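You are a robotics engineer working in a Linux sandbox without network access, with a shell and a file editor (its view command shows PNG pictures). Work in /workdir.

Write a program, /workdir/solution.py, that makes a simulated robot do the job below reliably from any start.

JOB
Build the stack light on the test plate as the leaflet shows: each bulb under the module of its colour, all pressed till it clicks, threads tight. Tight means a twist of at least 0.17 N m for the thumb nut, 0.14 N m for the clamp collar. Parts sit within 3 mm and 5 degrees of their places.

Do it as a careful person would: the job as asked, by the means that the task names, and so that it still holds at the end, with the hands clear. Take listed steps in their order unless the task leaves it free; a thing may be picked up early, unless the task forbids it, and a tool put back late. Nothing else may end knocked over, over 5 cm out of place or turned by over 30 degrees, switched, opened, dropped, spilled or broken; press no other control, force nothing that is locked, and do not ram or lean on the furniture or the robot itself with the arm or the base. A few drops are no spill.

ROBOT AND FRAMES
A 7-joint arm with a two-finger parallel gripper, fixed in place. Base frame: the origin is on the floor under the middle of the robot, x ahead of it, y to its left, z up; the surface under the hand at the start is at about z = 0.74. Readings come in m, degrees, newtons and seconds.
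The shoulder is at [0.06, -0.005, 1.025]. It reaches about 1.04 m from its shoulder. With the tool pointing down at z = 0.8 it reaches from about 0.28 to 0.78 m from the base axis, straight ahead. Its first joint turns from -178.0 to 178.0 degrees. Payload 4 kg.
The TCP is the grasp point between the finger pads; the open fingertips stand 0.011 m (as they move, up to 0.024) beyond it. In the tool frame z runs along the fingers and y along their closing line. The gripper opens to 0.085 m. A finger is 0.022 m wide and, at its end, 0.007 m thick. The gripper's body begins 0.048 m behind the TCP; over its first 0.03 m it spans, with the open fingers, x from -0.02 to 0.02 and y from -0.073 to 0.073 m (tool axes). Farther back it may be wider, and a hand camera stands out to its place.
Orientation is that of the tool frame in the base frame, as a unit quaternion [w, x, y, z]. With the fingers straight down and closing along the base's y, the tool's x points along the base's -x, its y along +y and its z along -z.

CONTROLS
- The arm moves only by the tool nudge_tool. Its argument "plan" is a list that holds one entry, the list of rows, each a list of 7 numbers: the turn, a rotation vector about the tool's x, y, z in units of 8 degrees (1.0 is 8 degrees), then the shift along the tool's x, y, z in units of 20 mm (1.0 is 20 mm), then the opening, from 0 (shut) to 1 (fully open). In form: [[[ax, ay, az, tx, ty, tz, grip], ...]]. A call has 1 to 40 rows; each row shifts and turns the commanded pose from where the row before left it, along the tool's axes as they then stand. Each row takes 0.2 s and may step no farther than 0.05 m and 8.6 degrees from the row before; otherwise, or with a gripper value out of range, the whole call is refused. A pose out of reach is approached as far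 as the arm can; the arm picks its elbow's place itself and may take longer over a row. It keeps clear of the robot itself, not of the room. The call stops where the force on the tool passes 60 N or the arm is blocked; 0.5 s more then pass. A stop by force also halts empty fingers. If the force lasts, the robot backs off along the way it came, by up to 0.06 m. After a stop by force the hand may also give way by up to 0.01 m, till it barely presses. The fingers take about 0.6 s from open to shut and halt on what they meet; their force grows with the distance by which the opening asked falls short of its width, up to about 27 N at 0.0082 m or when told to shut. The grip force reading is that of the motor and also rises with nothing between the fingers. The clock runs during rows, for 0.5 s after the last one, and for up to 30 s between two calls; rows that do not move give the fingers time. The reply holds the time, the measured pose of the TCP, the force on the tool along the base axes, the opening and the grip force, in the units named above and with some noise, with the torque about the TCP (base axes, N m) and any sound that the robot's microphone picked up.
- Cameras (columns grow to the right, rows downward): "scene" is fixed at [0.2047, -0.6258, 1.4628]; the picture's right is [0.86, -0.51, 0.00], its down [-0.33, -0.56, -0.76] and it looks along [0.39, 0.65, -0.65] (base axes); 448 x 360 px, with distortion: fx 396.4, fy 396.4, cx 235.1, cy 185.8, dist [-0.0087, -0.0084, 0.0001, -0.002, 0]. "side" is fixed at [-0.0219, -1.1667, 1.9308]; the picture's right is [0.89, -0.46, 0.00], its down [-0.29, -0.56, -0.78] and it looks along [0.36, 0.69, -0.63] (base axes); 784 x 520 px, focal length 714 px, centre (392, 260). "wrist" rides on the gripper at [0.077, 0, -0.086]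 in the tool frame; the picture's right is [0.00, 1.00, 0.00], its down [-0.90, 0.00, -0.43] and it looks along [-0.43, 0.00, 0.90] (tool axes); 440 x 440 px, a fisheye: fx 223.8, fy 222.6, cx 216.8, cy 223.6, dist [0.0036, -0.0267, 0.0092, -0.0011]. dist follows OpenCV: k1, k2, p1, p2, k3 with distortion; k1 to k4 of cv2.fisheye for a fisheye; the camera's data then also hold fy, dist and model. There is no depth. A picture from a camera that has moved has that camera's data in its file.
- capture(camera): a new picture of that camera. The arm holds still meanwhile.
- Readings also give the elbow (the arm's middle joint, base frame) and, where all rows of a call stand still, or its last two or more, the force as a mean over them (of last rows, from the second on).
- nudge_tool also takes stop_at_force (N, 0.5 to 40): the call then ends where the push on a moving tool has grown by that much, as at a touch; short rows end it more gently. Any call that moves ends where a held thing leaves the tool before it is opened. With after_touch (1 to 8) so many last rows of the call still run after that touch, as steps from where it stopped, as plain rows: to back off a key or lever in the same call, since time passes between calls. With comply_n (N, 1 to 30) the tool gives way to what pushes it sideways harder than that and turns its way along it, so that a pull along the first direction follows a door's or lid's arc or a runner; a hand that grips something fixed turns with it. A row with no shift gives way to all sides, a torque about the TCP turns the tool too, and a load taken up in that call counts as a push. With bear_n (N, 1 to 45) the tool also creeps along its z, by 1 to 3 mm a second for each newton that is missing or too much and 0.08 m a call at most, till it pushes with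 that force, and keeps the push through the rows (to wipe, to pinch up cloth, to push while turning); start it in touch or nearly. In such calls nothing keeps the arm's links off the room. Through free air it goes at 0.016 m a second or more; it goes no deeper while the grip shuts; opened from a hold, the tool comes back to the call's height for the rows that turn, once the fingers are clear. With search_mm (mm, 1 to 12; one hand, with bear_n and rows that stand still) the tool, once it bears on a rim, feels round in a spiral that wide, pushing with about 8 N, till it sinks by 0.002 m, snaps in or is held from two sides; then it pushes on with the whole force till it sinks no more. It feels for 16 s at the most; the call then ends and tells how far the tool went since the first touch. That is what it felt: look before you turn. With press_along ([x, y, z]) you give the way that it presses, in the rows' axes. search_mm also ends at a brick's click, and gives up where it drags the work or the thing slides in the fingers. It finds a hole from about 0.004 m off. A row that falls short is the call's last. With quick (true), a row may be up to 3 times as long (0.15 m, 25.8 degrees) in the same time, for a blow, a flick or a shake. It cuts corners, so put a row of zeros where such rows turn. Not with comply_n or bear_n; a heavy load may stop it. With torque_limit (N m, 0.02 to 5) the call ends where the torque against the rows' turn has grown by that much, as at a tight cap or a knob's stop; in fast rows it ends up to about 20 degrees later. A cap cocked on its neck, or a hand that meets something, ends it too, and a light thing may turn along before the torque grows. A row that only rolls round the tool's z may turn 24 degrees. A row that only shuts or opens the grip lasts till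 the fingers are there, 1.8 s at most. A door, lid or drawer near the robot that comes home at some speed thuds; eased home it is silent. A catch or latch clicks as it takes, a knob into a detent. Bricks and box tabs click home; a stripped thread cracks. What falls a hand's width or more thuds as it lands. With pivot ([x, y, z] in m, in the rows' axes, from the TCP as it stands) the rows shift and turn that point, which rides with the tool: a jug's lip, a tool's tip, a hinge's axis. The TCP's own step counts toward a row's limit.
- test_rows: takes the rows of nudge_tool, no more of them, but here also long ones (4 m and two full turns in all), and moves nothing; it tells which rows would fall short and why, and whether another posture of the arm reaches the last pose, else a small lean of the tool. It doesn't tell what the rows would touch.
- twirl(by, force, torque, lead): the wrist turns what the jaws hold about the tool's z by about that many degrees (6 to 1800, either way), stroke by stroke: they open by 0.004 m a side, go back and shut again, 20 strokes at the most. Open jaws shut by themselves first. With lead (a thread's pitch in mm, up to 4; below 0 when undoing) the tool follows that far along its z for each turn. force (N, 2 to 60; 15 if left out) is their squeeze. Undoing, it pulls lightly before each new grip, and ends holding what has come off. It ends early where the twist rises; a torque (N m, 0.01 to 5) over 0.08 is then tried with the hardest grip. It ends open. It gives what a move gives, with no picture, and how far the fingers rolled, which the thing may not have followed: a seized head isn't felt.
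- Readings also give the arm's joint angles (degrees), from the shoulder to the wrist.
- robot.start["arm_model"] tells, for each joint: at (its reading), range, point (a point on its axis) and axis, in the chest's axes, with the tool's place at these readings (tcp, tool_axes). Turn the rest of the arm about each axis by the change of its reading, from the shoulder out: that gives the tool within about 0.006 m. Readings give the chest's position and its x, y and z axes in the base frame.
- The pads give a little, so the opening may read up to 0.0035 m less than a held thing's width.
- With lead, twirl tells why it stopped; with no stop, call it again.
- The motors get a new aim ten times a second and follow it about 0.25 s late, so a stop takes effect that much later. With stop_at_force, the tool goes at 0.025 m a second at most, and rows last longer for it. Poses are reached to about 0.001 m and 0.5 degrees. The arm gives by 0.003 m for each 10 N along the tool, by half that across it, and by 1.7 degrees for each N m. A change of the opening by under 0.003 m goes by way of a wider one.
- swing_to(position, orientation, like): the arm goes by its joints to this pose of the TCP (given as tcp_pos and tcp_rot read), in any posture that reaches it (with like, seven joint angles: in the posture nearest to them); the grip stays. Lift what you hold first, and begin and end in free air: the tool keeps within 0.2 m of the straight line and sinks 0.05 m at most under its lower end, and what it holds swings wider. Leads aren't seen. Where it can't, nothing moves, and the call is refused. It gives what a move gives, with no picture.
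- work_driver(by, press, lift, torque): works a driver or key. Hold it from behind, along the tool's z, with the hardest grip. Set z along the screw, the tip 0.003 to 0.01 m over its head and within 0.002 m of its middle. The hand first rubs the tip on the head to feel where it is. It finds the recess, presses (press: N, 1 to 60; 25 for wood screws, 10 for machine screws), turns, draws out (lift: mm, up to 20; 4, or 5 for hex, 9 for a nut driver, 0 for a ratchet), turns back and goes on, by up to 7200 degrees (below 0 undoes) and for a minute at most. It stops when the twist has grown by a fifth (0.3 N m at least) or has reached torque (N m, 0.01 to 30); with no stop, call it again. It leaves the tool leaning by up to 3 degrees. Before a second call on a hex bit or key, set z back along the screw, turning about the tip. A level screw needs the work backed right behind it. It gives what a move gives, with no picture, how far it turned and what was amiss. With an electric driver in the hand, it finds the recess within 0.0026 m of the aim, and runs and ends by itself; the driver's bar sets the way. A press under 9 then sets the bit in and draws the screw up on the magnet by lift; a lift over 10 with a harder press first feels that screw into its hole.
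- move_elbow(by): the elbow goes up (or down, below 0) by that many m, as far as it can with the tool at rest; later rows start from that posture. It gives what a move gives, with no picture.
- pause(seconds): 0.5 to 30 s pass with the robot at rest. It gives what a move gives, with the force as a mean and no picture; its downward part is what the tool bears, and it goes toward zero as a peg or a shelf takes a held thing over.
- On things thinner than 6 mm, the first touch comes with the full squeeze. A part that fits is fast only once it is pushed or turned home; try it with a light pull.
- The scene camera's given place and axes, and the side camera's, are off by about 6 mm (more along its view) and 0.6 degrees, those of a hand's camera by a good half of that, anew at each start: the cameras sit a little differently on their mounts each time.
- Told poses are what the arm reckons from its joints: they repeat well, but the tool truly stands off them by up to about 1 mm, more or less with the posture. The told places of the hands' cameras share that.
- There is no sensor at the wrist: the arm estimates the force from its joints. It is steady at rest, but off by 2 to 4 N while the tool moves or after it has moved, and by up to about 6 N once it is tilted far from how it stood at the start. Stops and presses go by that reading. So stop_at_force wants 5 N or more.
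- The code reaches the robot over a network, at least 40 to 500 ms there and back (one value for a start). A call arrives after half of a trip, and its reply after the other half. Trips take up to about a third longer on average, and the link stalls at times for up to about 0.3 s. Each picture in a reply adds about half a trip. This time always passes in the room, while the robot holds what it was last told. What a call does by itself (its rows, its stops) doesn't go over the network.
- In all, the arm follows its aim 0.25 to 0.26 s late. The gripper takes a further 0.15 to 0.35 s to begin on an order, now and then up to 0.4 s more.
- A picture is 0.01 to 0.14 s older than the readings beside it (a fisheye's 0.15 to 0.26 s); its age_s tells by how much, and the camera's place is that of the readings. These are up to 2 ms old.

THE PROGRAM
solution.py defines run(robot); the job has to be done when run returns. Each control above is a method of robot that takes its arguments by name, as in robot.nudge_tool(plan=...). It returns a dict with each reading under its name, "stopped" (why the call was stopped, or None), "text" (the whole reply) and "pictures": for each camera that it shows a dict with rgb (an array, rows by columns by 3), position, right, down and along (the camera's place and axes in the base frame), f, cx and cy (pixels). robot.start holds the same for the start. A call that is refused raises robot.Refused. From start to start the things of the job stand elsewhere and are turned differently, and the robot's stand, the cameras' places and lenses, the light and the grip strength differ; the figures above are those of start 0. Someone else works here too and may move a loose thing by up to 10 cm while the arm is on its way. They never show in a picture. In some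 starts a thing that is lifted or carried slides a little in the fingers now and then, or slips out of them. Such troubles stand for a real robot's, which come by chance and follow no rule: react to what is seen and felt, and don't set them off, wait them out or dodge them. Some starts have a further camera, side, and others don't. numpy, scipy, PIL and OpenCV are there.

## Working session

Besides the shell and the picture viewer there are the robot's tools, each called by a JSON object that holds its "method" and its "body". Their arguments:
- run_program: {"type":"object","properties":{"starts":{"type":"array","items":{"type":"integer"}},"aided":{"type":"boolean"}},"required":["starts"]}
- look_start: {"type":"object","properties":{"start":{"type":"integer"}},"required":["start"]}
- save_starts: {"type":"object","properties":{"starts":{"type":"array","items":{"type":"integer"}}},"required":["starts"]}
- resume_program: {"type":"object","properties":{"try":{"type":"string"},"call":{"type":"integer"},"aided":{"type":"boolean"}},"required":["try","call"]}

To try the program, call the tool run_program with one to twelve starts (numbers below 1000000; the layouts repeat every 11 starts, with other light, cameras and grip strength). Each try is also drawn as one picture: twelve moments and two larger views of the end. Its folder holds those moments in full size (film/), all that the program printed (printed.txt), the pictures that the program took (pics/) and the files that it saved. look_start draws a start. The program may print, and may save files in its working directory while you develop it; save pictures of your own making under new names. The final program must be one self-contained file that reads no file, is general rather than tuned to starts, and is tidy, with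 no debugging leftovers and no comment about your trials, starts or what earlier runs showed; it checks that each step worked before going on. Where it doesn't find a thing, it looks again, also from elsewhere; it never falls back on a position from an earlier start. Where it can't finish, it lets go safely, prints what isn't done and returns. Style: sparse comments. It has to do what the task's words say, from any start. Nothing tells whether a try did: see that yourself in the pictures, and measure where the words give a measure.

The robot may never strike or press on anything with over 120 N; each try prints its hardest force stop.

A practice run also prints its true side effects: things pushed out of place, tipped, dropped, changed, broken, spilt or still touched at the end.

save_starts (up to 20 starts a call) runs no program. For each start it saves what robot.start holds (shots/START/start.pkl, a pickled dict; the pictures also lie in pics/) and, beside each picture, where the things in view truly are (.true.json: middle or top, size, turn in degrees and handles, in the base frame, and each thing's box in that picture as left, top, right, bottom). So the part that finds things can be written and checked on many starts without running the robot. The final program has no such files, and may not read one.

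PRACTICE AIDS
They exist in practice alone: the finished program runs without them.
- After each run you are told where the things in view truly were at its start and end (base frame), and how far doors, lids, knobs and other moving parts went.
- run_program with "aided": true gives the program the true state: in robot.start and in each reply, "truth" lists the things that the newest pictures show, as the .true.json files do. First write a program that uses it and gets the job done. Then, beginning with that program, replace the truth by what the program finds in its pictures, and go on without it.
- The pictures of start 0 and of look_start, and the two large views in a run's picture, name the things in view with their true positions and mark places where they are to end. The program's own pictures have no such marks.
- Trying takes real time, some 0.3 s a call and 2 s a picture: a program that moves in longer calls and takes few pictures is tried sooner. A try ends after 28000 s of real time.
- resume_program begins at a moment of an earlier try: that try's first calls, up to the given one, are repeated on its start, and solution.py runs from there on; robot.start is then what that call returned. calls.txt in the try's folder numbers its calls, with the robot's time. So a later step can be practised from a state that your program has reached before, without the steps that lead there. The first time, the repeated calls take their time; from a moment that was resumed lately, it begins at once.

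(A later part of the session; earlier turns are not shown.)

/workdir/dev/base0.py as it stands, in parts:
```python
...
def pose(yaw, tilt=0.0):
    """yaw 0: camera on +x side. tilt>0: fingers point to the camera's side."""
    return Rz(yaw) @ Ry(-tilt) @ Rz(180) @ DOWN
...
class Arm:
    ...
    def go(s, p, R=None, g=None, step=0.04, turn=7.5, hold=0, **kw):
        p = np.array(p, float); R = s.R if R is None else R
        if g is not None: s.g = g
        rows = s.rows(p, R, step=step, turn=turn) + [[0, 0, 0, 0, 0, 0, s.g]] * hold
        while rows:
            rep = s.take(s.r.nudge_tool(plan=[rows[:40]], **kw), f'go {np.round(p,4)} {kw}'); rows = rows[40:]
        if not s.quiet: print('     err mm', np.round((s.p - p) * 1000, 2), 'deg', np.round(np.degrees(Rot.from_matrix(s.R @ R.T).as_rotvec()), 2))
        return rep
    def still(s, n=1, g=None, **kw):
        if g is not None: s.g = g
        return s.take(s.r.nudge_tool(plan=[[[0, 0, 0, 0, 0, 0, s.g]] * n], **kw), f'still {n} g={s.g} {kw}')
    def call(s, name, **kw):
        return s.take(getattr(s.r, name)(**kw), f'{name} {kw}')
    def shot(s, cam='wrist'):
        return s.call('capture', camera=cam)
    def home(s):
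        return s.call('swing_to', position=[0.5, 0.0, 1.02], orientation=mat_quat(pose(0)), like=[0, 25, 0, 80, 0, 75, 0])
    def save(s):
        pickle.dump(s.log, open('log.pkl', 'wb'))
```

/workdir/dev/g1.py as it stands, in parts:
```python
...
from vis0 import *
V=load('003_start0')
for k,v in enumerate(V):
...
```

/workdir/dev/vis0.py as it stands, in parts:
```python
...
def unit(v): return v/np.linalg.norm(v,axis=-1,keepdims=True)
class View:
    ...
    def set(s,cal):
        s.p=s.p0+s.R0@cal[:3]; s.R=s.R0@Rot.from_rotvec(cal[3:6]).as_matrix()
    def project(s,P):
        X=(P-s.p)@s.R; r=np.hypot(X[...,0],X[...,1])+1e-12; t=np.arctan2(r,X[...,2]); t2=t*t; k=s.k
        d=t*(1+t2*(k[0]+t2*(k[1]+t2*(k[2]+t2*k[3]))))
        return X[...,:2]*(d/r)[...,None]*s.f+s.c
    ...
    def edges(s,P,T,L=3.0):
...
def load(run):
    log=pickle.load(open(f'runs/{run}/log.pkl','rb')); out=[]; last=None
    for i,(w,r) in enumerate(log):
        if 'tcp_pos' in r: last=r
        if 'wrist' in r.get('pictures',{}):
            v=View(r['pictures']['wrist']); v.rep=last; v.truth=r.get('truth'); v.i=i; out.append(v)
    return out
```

View /workdir/v/a.png

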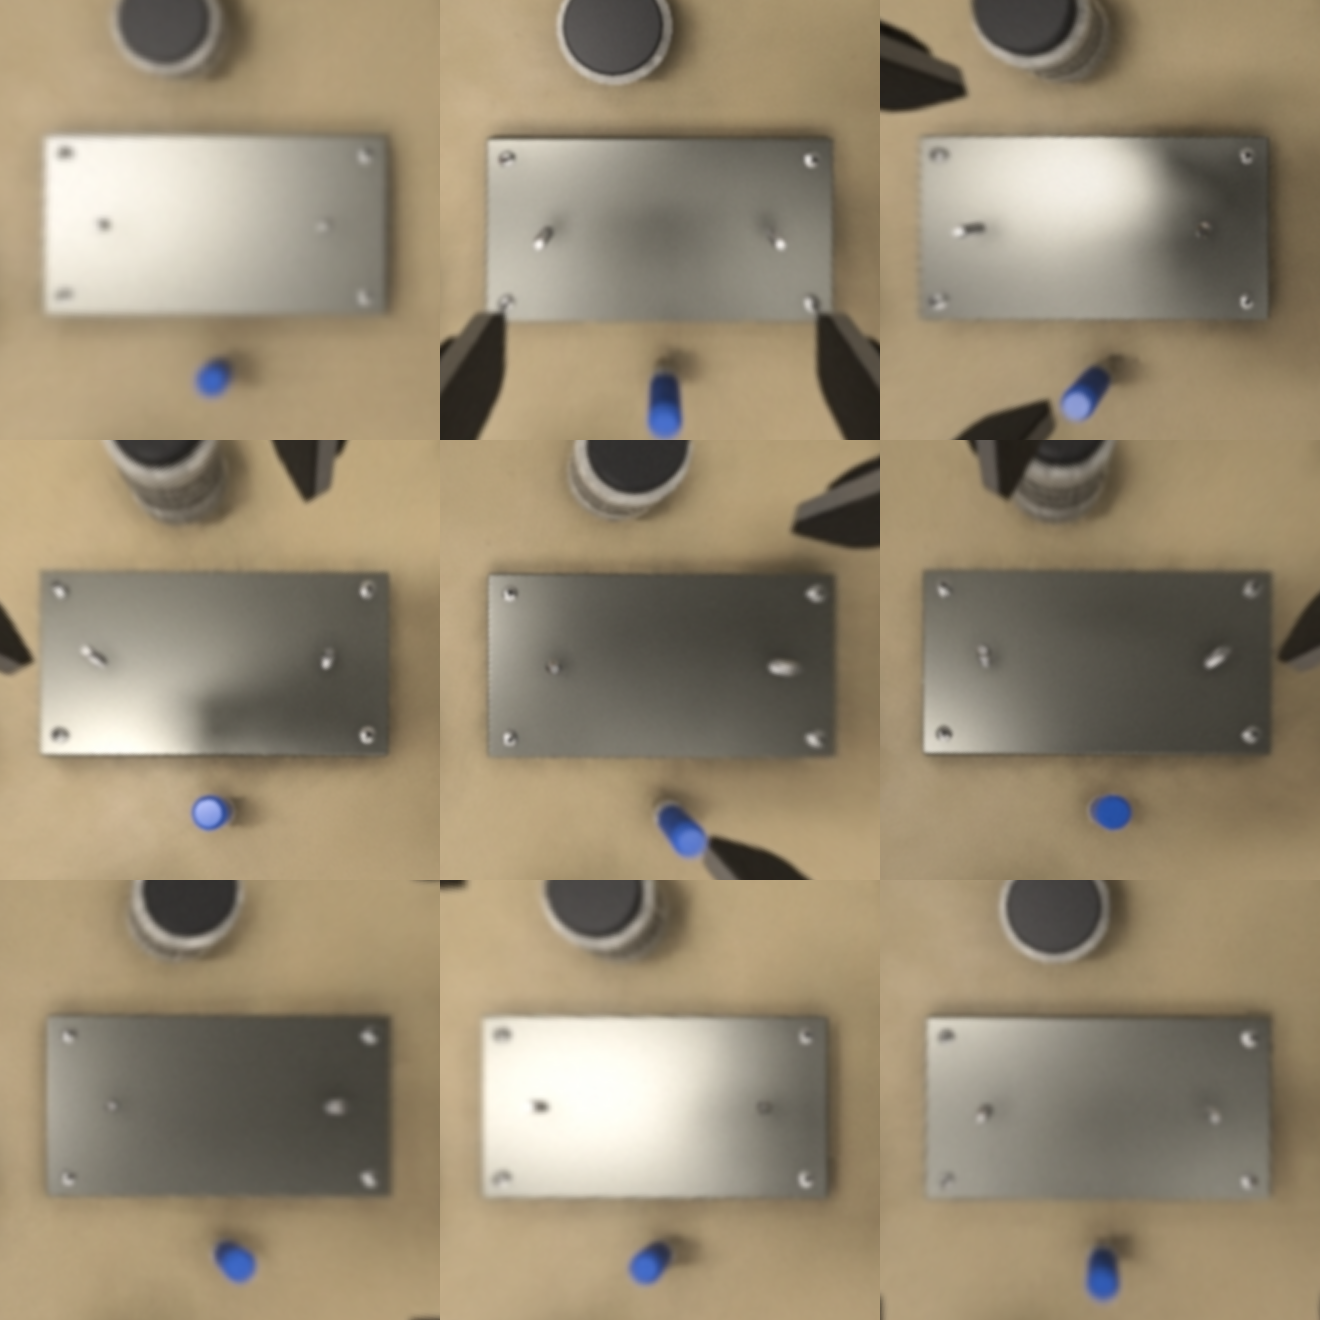

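```bash
cd /workdir; cat > dev/g2.py <<'EOF'
import sys; sys.path.insert(0,'dev')
from vis0 import *
V=load('003_start0')
gam=float(sys.argv[1]) if len(sys.argv)>1 else 1.0
for v in V: v.img=cv2.GaussianBlur((v.rgb.astype(np.float32)/255)**gam,(0,0),0.6)
GM=np.zeros((440,440),np.uint8)
med=np.median([v.rgb.max(2) for v in V],0); sd=np.percentile([v.rgb.max(2) for v in V],85,axis=0)
GM=cv2.dilate((sd<110).astype(np.uint8),np.ones((9,9)))
cv2.imwrite('v/gm.png',GM*255)
P={}
def add(**k): P.update(k)
add(c0=0,c1=0,c2=0,c3=0,c4=0,c5=0,px=557,py=72,pa=0,pz=6,pl=85,pw=45)
G=dict(m_r=25,m_zs=34,m_rs=21,m_h=42,m_rh=5,m_zb=28, h_z0=12,h_z1=17, b_zs=24,b_rs=21,b_h=32,b_r=25, c_r=25,c_z=12,k_r=19,k_h=15,k_ri=9.5,n_r=12,n_h=14,n_ri=3,
       l_r=7.5,l_z1=28,l_rt=5.5,l_h=30,l_z0=12,p_r=9,p_z=64,p_rt=7,p_h=78,f_r=13,f_ri=9.5,f_h=32,f_l=68,f_w=24,f_t=4,f_hx=55,f_hr=3.5,fa=2)
add(**G)
def circles(kind,p):
    if kind=='m': return [(p['m_r'],p['m_zs'],'o'),(p['m_rs'],p['m_h'],'t'),(p['m_rh'],p['m_h'],'t'),(p['m_r'],p['m_zb'],'s')]
    if kind=='h': return [(p['m_r'],p['m_zs'],'o'),(p['m_rs'],p['m_h'],'t'),(p['m_rh'],p['m_h'],'t'),(p['m_r'],p['h_z0'],'s'),(p['m_r'],p['h_z1'],'s')]
    if kind=='b': return [(p['b_rs'],p['b_h'],'f'),(p['b_rs'],p['b_zs'],'s'),(p['b_r'],p['b_zs'],'o')]
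    if kind=='c': return [(p['c_r'],p['c_z'],'t')]
    if kind=='k': return [(p['k_r'],p['k_h'],'t'),(p['k_ri'],p['k_h'],'t')]
    if kind=='n': return [(p['n_r'],p['n_h'],'t'),(p['n_ri'],p['n_h'],'t')]
    if kind=='l': return [(p['l_r'],p['l_z1'],'o'),(p['l_rt'],p['l_h'],'f'),(p['l_r'],p['l_z0'],'s')]
    if kind=='p': return [(p['p_rt'],p['p_h'],'t'),(p['p_rt'],p['p_z'],'s'),(p['p_r'],p['p_z'],'o')]
    if kind=='f': return [(p['f_r'],p['f_h'],'t'),(p['f_ri'],p['f_h'],'t')]
OB=[('m',521,225,range(47)),('m',726,288,range(47)),('m',504,358,range(47)),('h',410,116,range(47)),('b',655,90,range(0,14)),('b',673,39,range(18,47)),('c',760,206,range(47)),('k',361,-119,range(47)),
    ('n',408,-264,range(47)),('n',676,-63,range(47)),('l',486,68,range(47)),('l',507,-63,range(47)),('l',433,-195,range(47)),('l',719,-305,range(47)),('p',598,-280,range(47)),('f',705,-152,range(47))]
for i,o in enumerate(OB): P[f'x{i}']=o[1]; P[f'y{i}']=o[2]
A=np.radians(np.arange(0,360,10.)); C=np.stack([np.cos(A),np.sin(A),0*A],1); TT=np.stack([-np.sin(A),np.cos(A),0*A],1)
def rect(cx,cy,a,l,w,z):
    t=np.linspace(-.9,.9,16); R=Rot.from_euler('z',a,degrees=True).as_matrix()
    Q=np.vstack([np.c_[t*l,t*0+w],np.c_[t*l,t*0-w],np.c_[t*0+l,t*w],np.c_[t*0-l,t*w]]); T=np.repeat([[1,0,0],[1,0,0],[0,1,0],[0,1,0.]],16,0)
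    return np.c_[Q,np.full(64,z)]@R.T+[cx,cy,0],T@R.T
def model(p):
    Ps=[];Ts=[];meta=[]
    q,t=rect(p['px'],p['py'],p['pa']+90,p['pl'],p['pw'],p['pz']); Ps.append(q);Ts.append(t); meta.append((-1,'t',0,0))
    i=len(OB)-1
    q,t=rect(p[f'x{i}'],p[f'y{i}'],p['fa'],p['f_l'],p['f_w'],p['f_t']); Ps.append(q);Ts.append(t); meta.append((i,'t',0,0))
    for sg in (1,-1):
        a=np.radians(p['fa']); Ps.append(C*p['f_hr']+[p[f'x{i}']+sg*p['f_hx']*np.cos(a),p[f'y{i}']+sg*p['f_hx']*np.sin(a),p['f_t']]); Ts.append(TT); meta.append((i,'t',0,0))
    for i,o in enumerate(OB):
        for r,z,k in circles(o[0],p):
            Ps.append(C*r+[p[f'x{i}'],p[f'y{i}'],z]); Ts.append(TT); meta.append((i,k,r,z))
    return Ps,Ts,meta
def cal(p): return np.array([p['c0'],p['c1'],p['c2'],p['c3'],p['c4'],p['c5']])*1e-3
def world(Ps): return np.vstack(Ps)*1e-3+[0,0,0.74]
def match(p,L):
    Ps,Ts,meta=model(p); W=world(Ps); T=np.vstack(Ts); M=[]
    for k,v in enumerate(V):
        v.set(cal(p)); keep=[]
        for q,(i,kind,r,z) in zip(Ps,meta):
            d=(v.p-[0,0,.74])*1e3-q; ok=(np.linalg.norm(d,axis=1)<230)&(k>0)
            if i>=0 and k not in OB[i][3]: ok[:]=False
            if kind!='t':
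                f=(unit(d[:,:2])*C[:,:2]).sum(1); sl=np.linalg.norm(d[:,:2],axis=1)/d[:,2]
                if kind=='s': ok&=(f>0.5)&(sl>0.45)
                if kind=='o': ok&=(np.abs(f)<0.35)
                if kind=='f': ok&=(f<-0.4)&(sl>0.4)
            keep.append(ok)
        idx=np.nonzero(np.concatenate(keep))[0]
        if len(idx)==0: continue
        uv=v.project(W[idx]); ok=(uv.min(1)>3)&(uv.max(1)<436); idx=idx[ok]; uv=uv[ok]
        idx=idx[GM[uv[:,1].astype(int),uv[:,0].astype(int)]==0]
        if len(idx)==0: continue
        e,n,w=v.edges(W[idx],T[idx],L); ok=w>0.03
        M.append((v,idx[ok],e[ok],n[ok],np.minimum(w[ok]/0.1,1)))
    return M
def solve(p,free,L,fs):
    M=match(p,L); x0=np.array([p[k] for k in free],float)
    def res(x):
        q=dict(p); q.update(zip(free,x)); W=world(model(q)[0]); out=[]
        for v,idx,e,n,w in M:
            v.set(cal(q)); out.append(((v.project(W[idx])-e)*n).sum(1)*w)
        return np.concatenate(out+[(x-x0)*0.05])
    r=least_squares(res,x0,loss='cauchy',f_scale=fs,max_nfev=8,diff_step=None)
    p.update(zip(free,r.x)); print('L',L,'n',len(r.fun),'mad',np.median(np.abs(r.fun)),{k:round(p[k],2) for k in free[:12]})
    return M
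base=[k for k in P if k not in G and k not in('pz','pl','pw')]
for L,fs in [(6,2),(4,1),(3,.7)]: solve(P,base,L,fs)
allp=[k for k in P if k not in ('m_h',)]
for L,fs in [(4,1),(3,.7),(2,.4),(2,.3)]: M=solve(P,allp,L,fs)
print({k:round(float(v),2) for k,v in P.items()})
print([(o[0],round(P[f'x{i}']-o[1],2),round(P[f'y{i}']-o[2],2)) for i,o in enumerate(OB)])
pickle.dump(P,open('dev/P.pkl','wb'))
EOF
time python3 dev/g2.py 1.0; python3 dev/g2.py 2.2 | tail -3
```

```text
L 6 n 7218 mad 0.7917675899564951 {'c0': np.float64(-0.7), 'c1': np.float64(-0.19), 'c2': np.float64(3.18), 'c3': np.float64(4.92), 'c4': np.float64(0.85), 'c5': np.float64(-2.89), 'px': np.float64(557.28), 'py': np.float64(71.73), 'pa': np.float64(-0.0), 'x0': np.float64(520.34), 'y0': np.float64(225.52), 'x1': np.float64(725.58)}
L 4 n 7272 mad 0.6156407786455306 {'c0': np.float64(-0.72), 'c1': np.float64(-0.24), 'c2': np.float64(3.58), 'c3': np.float64(5.46), 'c4': np.float64(0.4), 'c5': np.float64(-3.78), 'px': np.float64(557.3), 'py': np.float64(71.33), 'pa': np.float64(0.05), 'x0': np.float64(520.29), 'y0': np.float64(225.66), 'x1': np.float64(725.31)}
L 3 n 7131 mad 0.5568288458271567 {'c0': np.float64(-0.66), 'c1': np.float64(-0.36), 'c2': np.float64(3.55), 'c3': np.float64(4.75), 'c4': np.float64(-0.05), 'c5': np.float64(-3.86), 'px': np.float64(557.31), 'py': np.float64(71.15), 'pa': np.float64(0.1), 'x0': np.float64(520.3), 'y0': np.float64(225.69), 'x1': np.float64(725.09)}
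L 4 n 7301 mad 0.4248540101446515 {'c0': np.float64(-0.71), 'c1': np.float64(-0.27), 'c2': np.float64(3.09), 'c3': np.float64(3.71), 'c4': np.float64(0.2), 'c5': np.float64(-3.62), 'px': np.float64(557.44), 'py': np.float64(71.41), 'pa': np.float64(0.03), 'pz': np.float64(7.74), 'pl': np.float64(84.3), 'pw': np.float64(44.41)}
L 3 n 7287 mad 0.3541642064707774 {'c0': np.float64(-0.7), 'c1': np.float64(-0.37), 'c2': np.float64(3.22), 'c3': np.float64(3.4), 'c4': np.float64(0.19), 'c5': np.float64(-3.72), 'px': np.float64(557.45), 'py': np.float64(71.44), 'pa': np.float64(0.04), 'pz': np.float64(7.61), 'pl': np.float64(84.22), 'pw': np.float64(44.36)}
L 2 n 7163 mad 0.3163525958377992 {'c0': np.float64(-0.66), 'c1': np.float64(-0.35), 'c2': np.float64(3.24), 'c3': np.float64(3.43), 'c4': np.float64(-0.0), 'c5': np.float64(-3.64), 'px': np.float64(557.48), 'py': np.float64(71.4), 'pa': np.float64(0.03), 'pz': np.float64(7.62), 'pl': np.float64(84.16), 'pw': np.float64(44.37)}
L 2 n 7173 mad 0.3080182468196122 {'c0': np.float64(-0.65), 'c1': np.float64(-0.38), 'c2': np.float64(3.23), 'c3': np.float64(3.3), 'c4': np.float64(-0.07), 'c5': np.float64(-3.52), 'px': np.float64(557.5), 'py': np.float64(71.35), 'pa': np.float64(0.01), 'pz': np.float64(7.6), 'pl': np.float64(84.17), 'pw': np.float64(44.38)}
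{'c0': -0.65, 'c1': -0.38, 'c2': 3.23, 'c3': 3.3, 'c4': -0.07, 'c5': -3.52, 'px': 557.5, 'py': 71.35, 'pa': 0.01, 'pz': 7.6, 'pl': 84.17, 'pw': 44.38, 'm_r': 24.9, 'm_zs': 34.73, 'm_rs': 20.97, 'm_h': 42.0, 'm_rh': 5.68, 'm_zb': 31.22, 'h_z0': 15.58, 'h_z1': 15.65, 'b_zs': 26.92, 'b_rs': 21.07, 'b_h': 30.52, 'b_r': 25.23, 'c_r': 24.95, 'c_z': 13.21, 'k_r': 18.51, 'k_h': 15.09, 'k_ri': 9.14, 'n_r': 11.58, 'n_h': 14.2, 'n_ri': 2.79, 'l_r': 7.32, 'l_z1': 27.01, 'l_rt': 6.33, 'l_h': 29.57, 'l_z0': 14.13, 'p_r': 6.63, 'p_z': 64.03, 'p_rt': 6.84, 'p_h': 76.58, 'f_r': 13.58, 'f_ri': 9.55, 'f_h': 31.65, 'f_l': 68.28, 'f_w': 24.21, 'f_t': 5.46, 'f_hx': 54.09, 'f_hr': 3.65, 'fa': 2.04, 'x0': 520.23, 'y0': 225.46, 'x1': 725.14, 'y1': 289.46, 'x2': 502.74, 'y2': 357.77, 'x3': 409.06, 'y3': 116.93, 'x4': 654.26, 'y4': 91.58, 'x5': 672.39, 'y5': 39.99, 'x6': 759.18, 'y6': 207.48, 'x7': 360.83, 'y7': -117.72, 'x8': 407.48, 'y8': -262.5, 'x9': 675.66, 'y9': -61.34, 'x10': 485.93, 'y10': 68.74, 'x11': 506.63, 'y11': -62.07, 'x12': 432.46, 'y12': -193.45, 'x13': 719.45, 'y13': -303.2, 'x14': 597.76, 'y14': -278.25, 'x15': 704.83, 'y15': -150.27}
[('m', np.float64(-0.77), np.float64(0.46)), ('m', np.float64(-0.86), np.float64(1.46)), ('m', np.float64(-1.26), np.float64(-0.23)), ('h', np.float64(-0.94), np.float64(0.93)), ('b', np.float64(-0.74), np.float64(1.58)), ('b', np.float64(-0.61), np.float64(0.99)), ('c', np.float64(-0.82), np.float64(1.48)), ('k', np.float64(-0.17), np.float64(1.28)), ('n', np.float64(-0.52), np.float64(1.5)), ('n', np.float64(-0.34), np.float64(1.66)), ('l', np.float64(-0.07), np.float64(0.74)), ('l', np.float64(-0.37), np.float64(0.93)), ('l', np.float64(-0.54), np.float64(1.55)), ('l', np.float64(0.45), np.float64(1.8)), ('p', np.float64(-0.24), np.float64(1.75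)), ('f', np.float64(-0.17), np.float64(1.73))]
L 2 n 5907 mad 0.24063966301492903 {'c0': np.float64(-0.66), 'c1': np.float64(-0.55), 'c2': np.float64(3.45), 'c3': np.float64(3.2), 'c4': np.float64(0.08), 'c5': np.float64(-4.03), 'px': np.float64(557.53), 'py': np.float64(71.46), 'pa': np.float64(-0.03), 'pz': np.float64(7.74), 'pl': np.float64(84.19), 'pw': np.float64(44.33)}
{'c0': -0.66, 'c1': -0.55, 'c2': 3.45, 'c3': 3.2, 'c4': 0.08, 'c5': -4.03, 'px': 557.53, 'py': 71.46, 'pa': -0.03, 'pz': 7.74, 'pl': 84.19, 'pw': 44.33, 'm_r': 25.15, 'm_zs': 34.51, 'm_rs': 20.93, 'm_h': 42.0, 'm_rh': 6.4, 'm_zb': 30.61, 'h_z0': 16.21, 'h_z1': 16.25, 'b_zs': 25.98, 'b_rs': 21.24, 'b_h': 30.39, 'b_r': 25.18, 'c_r': 24.92, 'c_z': 13.2, 'k_r': 18.42, 'k_h': 15.04, 'k_ri': 9.48, 'n_r': 11.4, 'n_h': 14.02, 'n_ri': 3.25, 'l_r': 7.53, 'l_z1': 27.18, 'l_rt': 6.0, 'l_h': 29.8, 'l_z0': 13.66, 'p_r': 6.94, 'p_z': 63.66, 'p_rt': 7.04, 'p_h': 76.3, 'f_r': 11.82, 'f_ri': 11.78, 'f_h': 34.53, 'f_l': 69.2, 'f_w': 25.33, 'f_t': 3.74, 'f_hx': 54.62, 'f_hr': 4.2, 'fa': 1.99, 'x0': 520.29, 'y0': 225.5, 'x1': 725.6, 'y1': 289.38, 'x2': 502.76, 'y2': 358.21, 'x3': 409.13, 'y3': 116.81, 'x4': 654.32, 'y4': 91.6, 'x5': 672.43, 'y5': 40.1, 'x6': 759.18, 'y6': 207.55, 'x7': 360.83, 'y7': -117.64, 'x8': 407.46, 'y8': -262.56, 'x9': 675.59, 'y9': -61.32, 'x10': 485.84, 'y10': 68.69, 'x11': 506.73, 'y11': -62.08, 'x12': 432.48, 'y12': -193.39, 'x13': 719.94, 'y13': -303.18, 'x14': 597.8, 'y14': -278.27, 'x15': 705.0, 'y15': -150.67}
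[('m', np.float64(-0.71), np.float64(0.5)), ('m', np.float64(-0.4), np.float64(1.38)), ('m', np.float64(-1.24), np.float64(0.21)), ('h', np.float64(-0.87), np.float64(0.81)), ('b', np.float64(-0.68), np.float64(1.6)), ('b', np.float64(-0.57), np.float64(1.1)), ('c', np.float64(-0.82), np.float64(1.55)), ('k', np.float64(-0.17), np.float64(1.36)), ('n', np.float64(-0.54), np.float64(1.44)), ('n', np.float64(-0.41), np.float64(1.68)), ('l', np.float64(-0.16), np.float64(0.69)), ('l', np.float64(-0.27), np.float64(0.92)), ('l', np.float64(-0.52), np.float64(1.61)), ('l', np.float64(0.94), np.float64(1.82)), ('p', np.float64(-0.2), np.float64(1.73)), ('f', np.float64(0.0), np.float64(1.33))]
real	0m13.885s
user	0m19.661s
sys	0m0.323s
```

```bash
cd /workdir; cat > dev/e3.py <<'EOF'

TZ = 0.74
def tip(w): return 0.0105 + math.sqrt(0.05715**2 - (0.0376 - (0.085 - w) / 2)**2) - 0.043
def fine(a, p, R):
    a.go(p, R, hold=3)
    for _ in range(2):
        if np.linalg.norm(a.p - p) < 0.00025: break
        a.go(p, R, hold=3)
def find(a, name, near):
    T = [t for t in a.shot()['truth'] if t['name'] == name]
    t = min(T, key=lambda t: np.linalg.norm(np.array(t['centre'][:2]) - near[:2]))
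    print('TRUTH', t)
    return np.array(t['centre'][:2]) + [-0.0005, 0.0013], t
def travel(a, xy, R, z):
    if a.p[2] < z - 0.002: a.go([a.p[0], a.p[1], z])
    a.go([xy[0], xy[1], max(z, a.p[2])], R)
def pick(a, name, near, dia, ztip, yaw, zs=0.87):
    near = np.array(near)
    a.g = min(1, (dia + 0.025) / 0.085)
    travel(a, near, pose(yaw), zs)
    xy, t = find(a, name, near)
    z = TZ + ztip + tip(dia)
    a.go([*xy, z + 0.04], pose(yaw), hold=2); a.shot()
    fine(a, np.array([*xy, z]), pose(yaw))
    a.still(1, g=0); a.still(2); a.shot()
    a.go([*xy, z + 0.04], pose(yaw), hold=2); a.shot()
    return z - TZ, t
def release(a, dia, up=0.04):
    a.still(1, g=min(1, (dia + 0.016) / 0.085)); a.still(2)
    a.go(a.p + [0, 0, up], hold=2); print('TRUTH', [(t['name'], t['centre'], t['yaw'], t['tilt']) for t in a.shot()['truth'] if np.hypot(t['centre'][0]-.558, t['centre'][1]-.07) < .07])

def run(robot):
    a = Arm(robot)
    a.home()
    C = np.array([0.5575, 0.0714])
    h, t = pick(a, 'tower foot', [0.705, -0.152], 0.027, 0.011, 92)
    travel(a, C, pose(0), 0.84)
    fine(a, np.array([*C, TZ + 0.008 + h + 0.022]), pose(0)); a.shot()
    a.go([*C, TZ + 0.008 + h - 0.003], pose(0), step=0.004, stop_at_force=6); a.shot()
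    a.still(5, bear_n=8, search_mm=4); a.shot()
    release(a, 0.027)
    for near, sg in (([0.408, -0.264], -1), ([0.676, -0.063], 1)):
        h, t = pick(a, 'thumb nut', near, 0.024, 0.004, 0 if sg < 0 else 90)
        S = C + [0, sg * 0.055]
        travel(a, S, pose(90), 0.84)
        fine(a, np.array([*S, TZ + 0.030 + h]), pose(90)); a.shot()
        a.go([*S, TZ + 0.012 + h], pose(90), step=0.004, stop_at_force=6); a.shot()
        a.still(5, bear_n=8, search_mm=3); a.shot()
        for i in range(4):
            r = a.call('twirl', by=1800, lead=1.0, torque=0.25)
            a.shot()
            if 'twist' in r['text'] or 'tight' in r['text']: break
        release(a, 0.024)
    a.save()
EOF
cat dev/base0.py dev/e3.py > solution.py
```

```text
(no output)
```

{"method": "run_program", "body": {"starts": [0], "aided": true}}

```text
start 0: the program ran to its end; ended at 598 s after 95 calls; force stops 0; side effects: none; picture: runs/004_start0/film.png
truly, at the start (base frame, m): tower foot middle [0.705, -0.152, 0.756], turned -178.0 degrees; thumb nut middle [0.408, -0.264, 0.747], turned 65.0 degrees; thumb nut middle [0.676, -0.063, 0.747], turned 4.0 degrees; tower pole middle [0.598, -0.28, 0.781], turned -90.0 degrees; clamp collar middle [0.361, -0.119, 0.747], turned -130.0 degrees; terminal housing middle [0.41, 0.116, 0.761], turned -143.0 degrees; led bulb middle [0.486, 0.068, 0.755], turned 5.0 degrees; light module middle [0.521, 0.225, 0.761], turned -83.0 degrees; led bulb middle [0.719, -0.305, 0.755], turned 50.0 degrees; light module middle [0.688, 0.379, 0.761], turned 61.0 degrees; led bulb middle [0.507, -0.063, 0.755], turned -126.0 degrees; light module middle [0.726, 0.288, 0.761], turned 160.0 degrees; led bulb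 middle [0.433, -0.195, 0.755], turned 63.0 degrees; light module middle [0.504, 0.358, 0.761], turned -150.0 degrees; buzzer middle [0.655, 0.09, 0.756], turned 78.0 degrees; top cap middle [0.76, 0.206, 0.749], turned 167.0 degrees
truly, at the end (base frame, m): tower foot middle [0.558, 0.071, 0.764], turned 90.0 degrees; thumb nut middle [0.558, 0.016, 0.761], turned 134.0 degrees; thumb nut middle [0.558, 0.124, 0.761], turned -2.0 degrees; tower pole middle [0.598, -0.28, 0.781], turned -90.0 degrees; clamp collar middle [0.361, -0.119, 0.747], turned -130.0 degrees; terminal housing middle [0.41, 0.116, 0.761], turned -143.0 degrees; led bulb middle [0.486, 0.068, 0.755], turned 5.0 degrees; light module middle [0.521, 0.225, 0.761], turned -83.0 degrees; led bulb middle [0.719, -0.305, 0.755], turned 50.0 degrees; light module middle [0.688, 0.379, 0.761], turned 61.0 degrees; led bulb middle [0.507, -0.063, 0.755], turned -126.0 degrees; light module middle [0.726, 0.288, 0.761], turned 160.0 degrees; led bulb middle [0.433, -0.195, 0.755], turned 63.0 degrees; light module middle [0.504, 0.358, 0.761], turned -150.0 degrees; buzzer middle [0.655, 0.09, 0.756], turned 78.0 degrees; top cap middle [0.76, 0.206, 0.749], turned 167.0 degrees
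4.2, -47.3, 54.8, -167.5] | fingers rolled: 1000.0 | strokes: 6
-- 87 capture {'camera': 'wrist'} | real 389 | stopped None
-- 88 twirl {'by': 1800, 'lead': 1.0, 'torque': 0.25} | real 445 | stopped None
     time_s: 544.6 | tcp_pos: [0.5576, 0.1247, 0.7817] | tcp_rot: [0.009, 0.096, 0.995, -0.01] | force: [-1.3, -0.6, -1.2] | mean force: [-1.27, -0.63, -1.1] | moment: [0.16, -0.39, 0.03] | grip_width: 0.0355 | gripper_force: 0.2 | joint angles: [43.5, 53.7, 50.0, 93.8, -47.1, 54.9, -168.1] | fingers rolled: 900.0 | strokes: 6
-- 89 capture {'camera': 'wrist'} | real 446 | stopped None
-- 90 twirl {'by': 1800, 'lead': 1.0, 'torque': 0.25} | real 483 | stopped the twist at the wrist rose to the torque asked for
     time_s: 593.6 | tcp_pos: [0.5575, 0.1256, 0.782] | tcp_rot: [0.004, 0.754, -0.657, 0.008] | force: [-0.7, -0.2, -0.8] | mean force: [-0.7, -0.04, -0.99] | moment: [0.16, -0.22, 0.12] | grip_width: 0.0355 | gripper_force: 0.1 | joint angles: [28.9, 46.6, 23.4, 92.6, -22.3, 45.4, -78.4] | fingers rolled: 298.0 | strokes: 5 | stopped: the twist at the wrist rose to the torque asked for
-- 91 capture {'camera': 'wrist'} | real 485 | stopped None
-- 92 still 1 g=0.47058823529411764 {} | real 486 | stopped None
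     time_s: 594.9 | tcp_pos: [0.5575, 0.1256, 0.7819] | tcp_rot: [0.004, 0.754, -0.657, 0.008] | force: [-0.5, -0.2, -1.1] | mean force: [-0.64, -0.18, -1.04] | moment: [0.16, -0.2, 0.15] | grip_width: 0.0407 | gripper_force: 0.1 | joint angles: [28.9, 46.6, 23.4, 92.6, -22.3, 45.4, -78.4]
-- 93 still 2 g=0.47058823529411764 {} | real 486 | stopped None
     time_s: 596.0 | tcp_pos: [0.5575, 0.1256, 0.7819] | tcp_rot: [0.004, 0.754, -0.657, 0.008] | force: [-0.5, -0.2, -1.0] | mean force: [-0.55, -0.17, -1.16] | moment: [0.13, -0.22, 0.15] | grip_width: 0.0407 | gripper_force: 0.1 | joint angles: [28.9, 46.6, 23.4, 92.6, -22.3, 45.4, -78.4]
-- 94 go [0.5575 0.1256 0.8219] {} | real 487 | stopped None
     time_s: 597.4 | tcp_pos: [0.5568, 0.1258, 0.8219] | tcp_rot: [0.005, 0.754, -0.657, 0.008] | force: [-0.5, 0.3, -1.0] | mean force: [-0.53, 0.1, -0.63] | moment: [0.06, -0.27, 0.05] | grip_width: 0.0407 | gripper_force: 0.0 | joint angles: [29.9, 42.9, 25.0, 91.1, -20.5, 50.5, -79.8]
     err mm [-0.7  0.2 -0. ] deg [-0.09  0.08 -0.  ]
-- 95 capture {'camera': 'wrist'} | real 488 | stopped None
TRUTH [('tower foot', [0.558, 0.071, 0.764], 90.0, 0), ('thumb nut', [0.558, 0.016, 0.761], 134.0, 0), ('thumb nut', [0.558, 0.124, 0.761], -2.0, 0)]
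```

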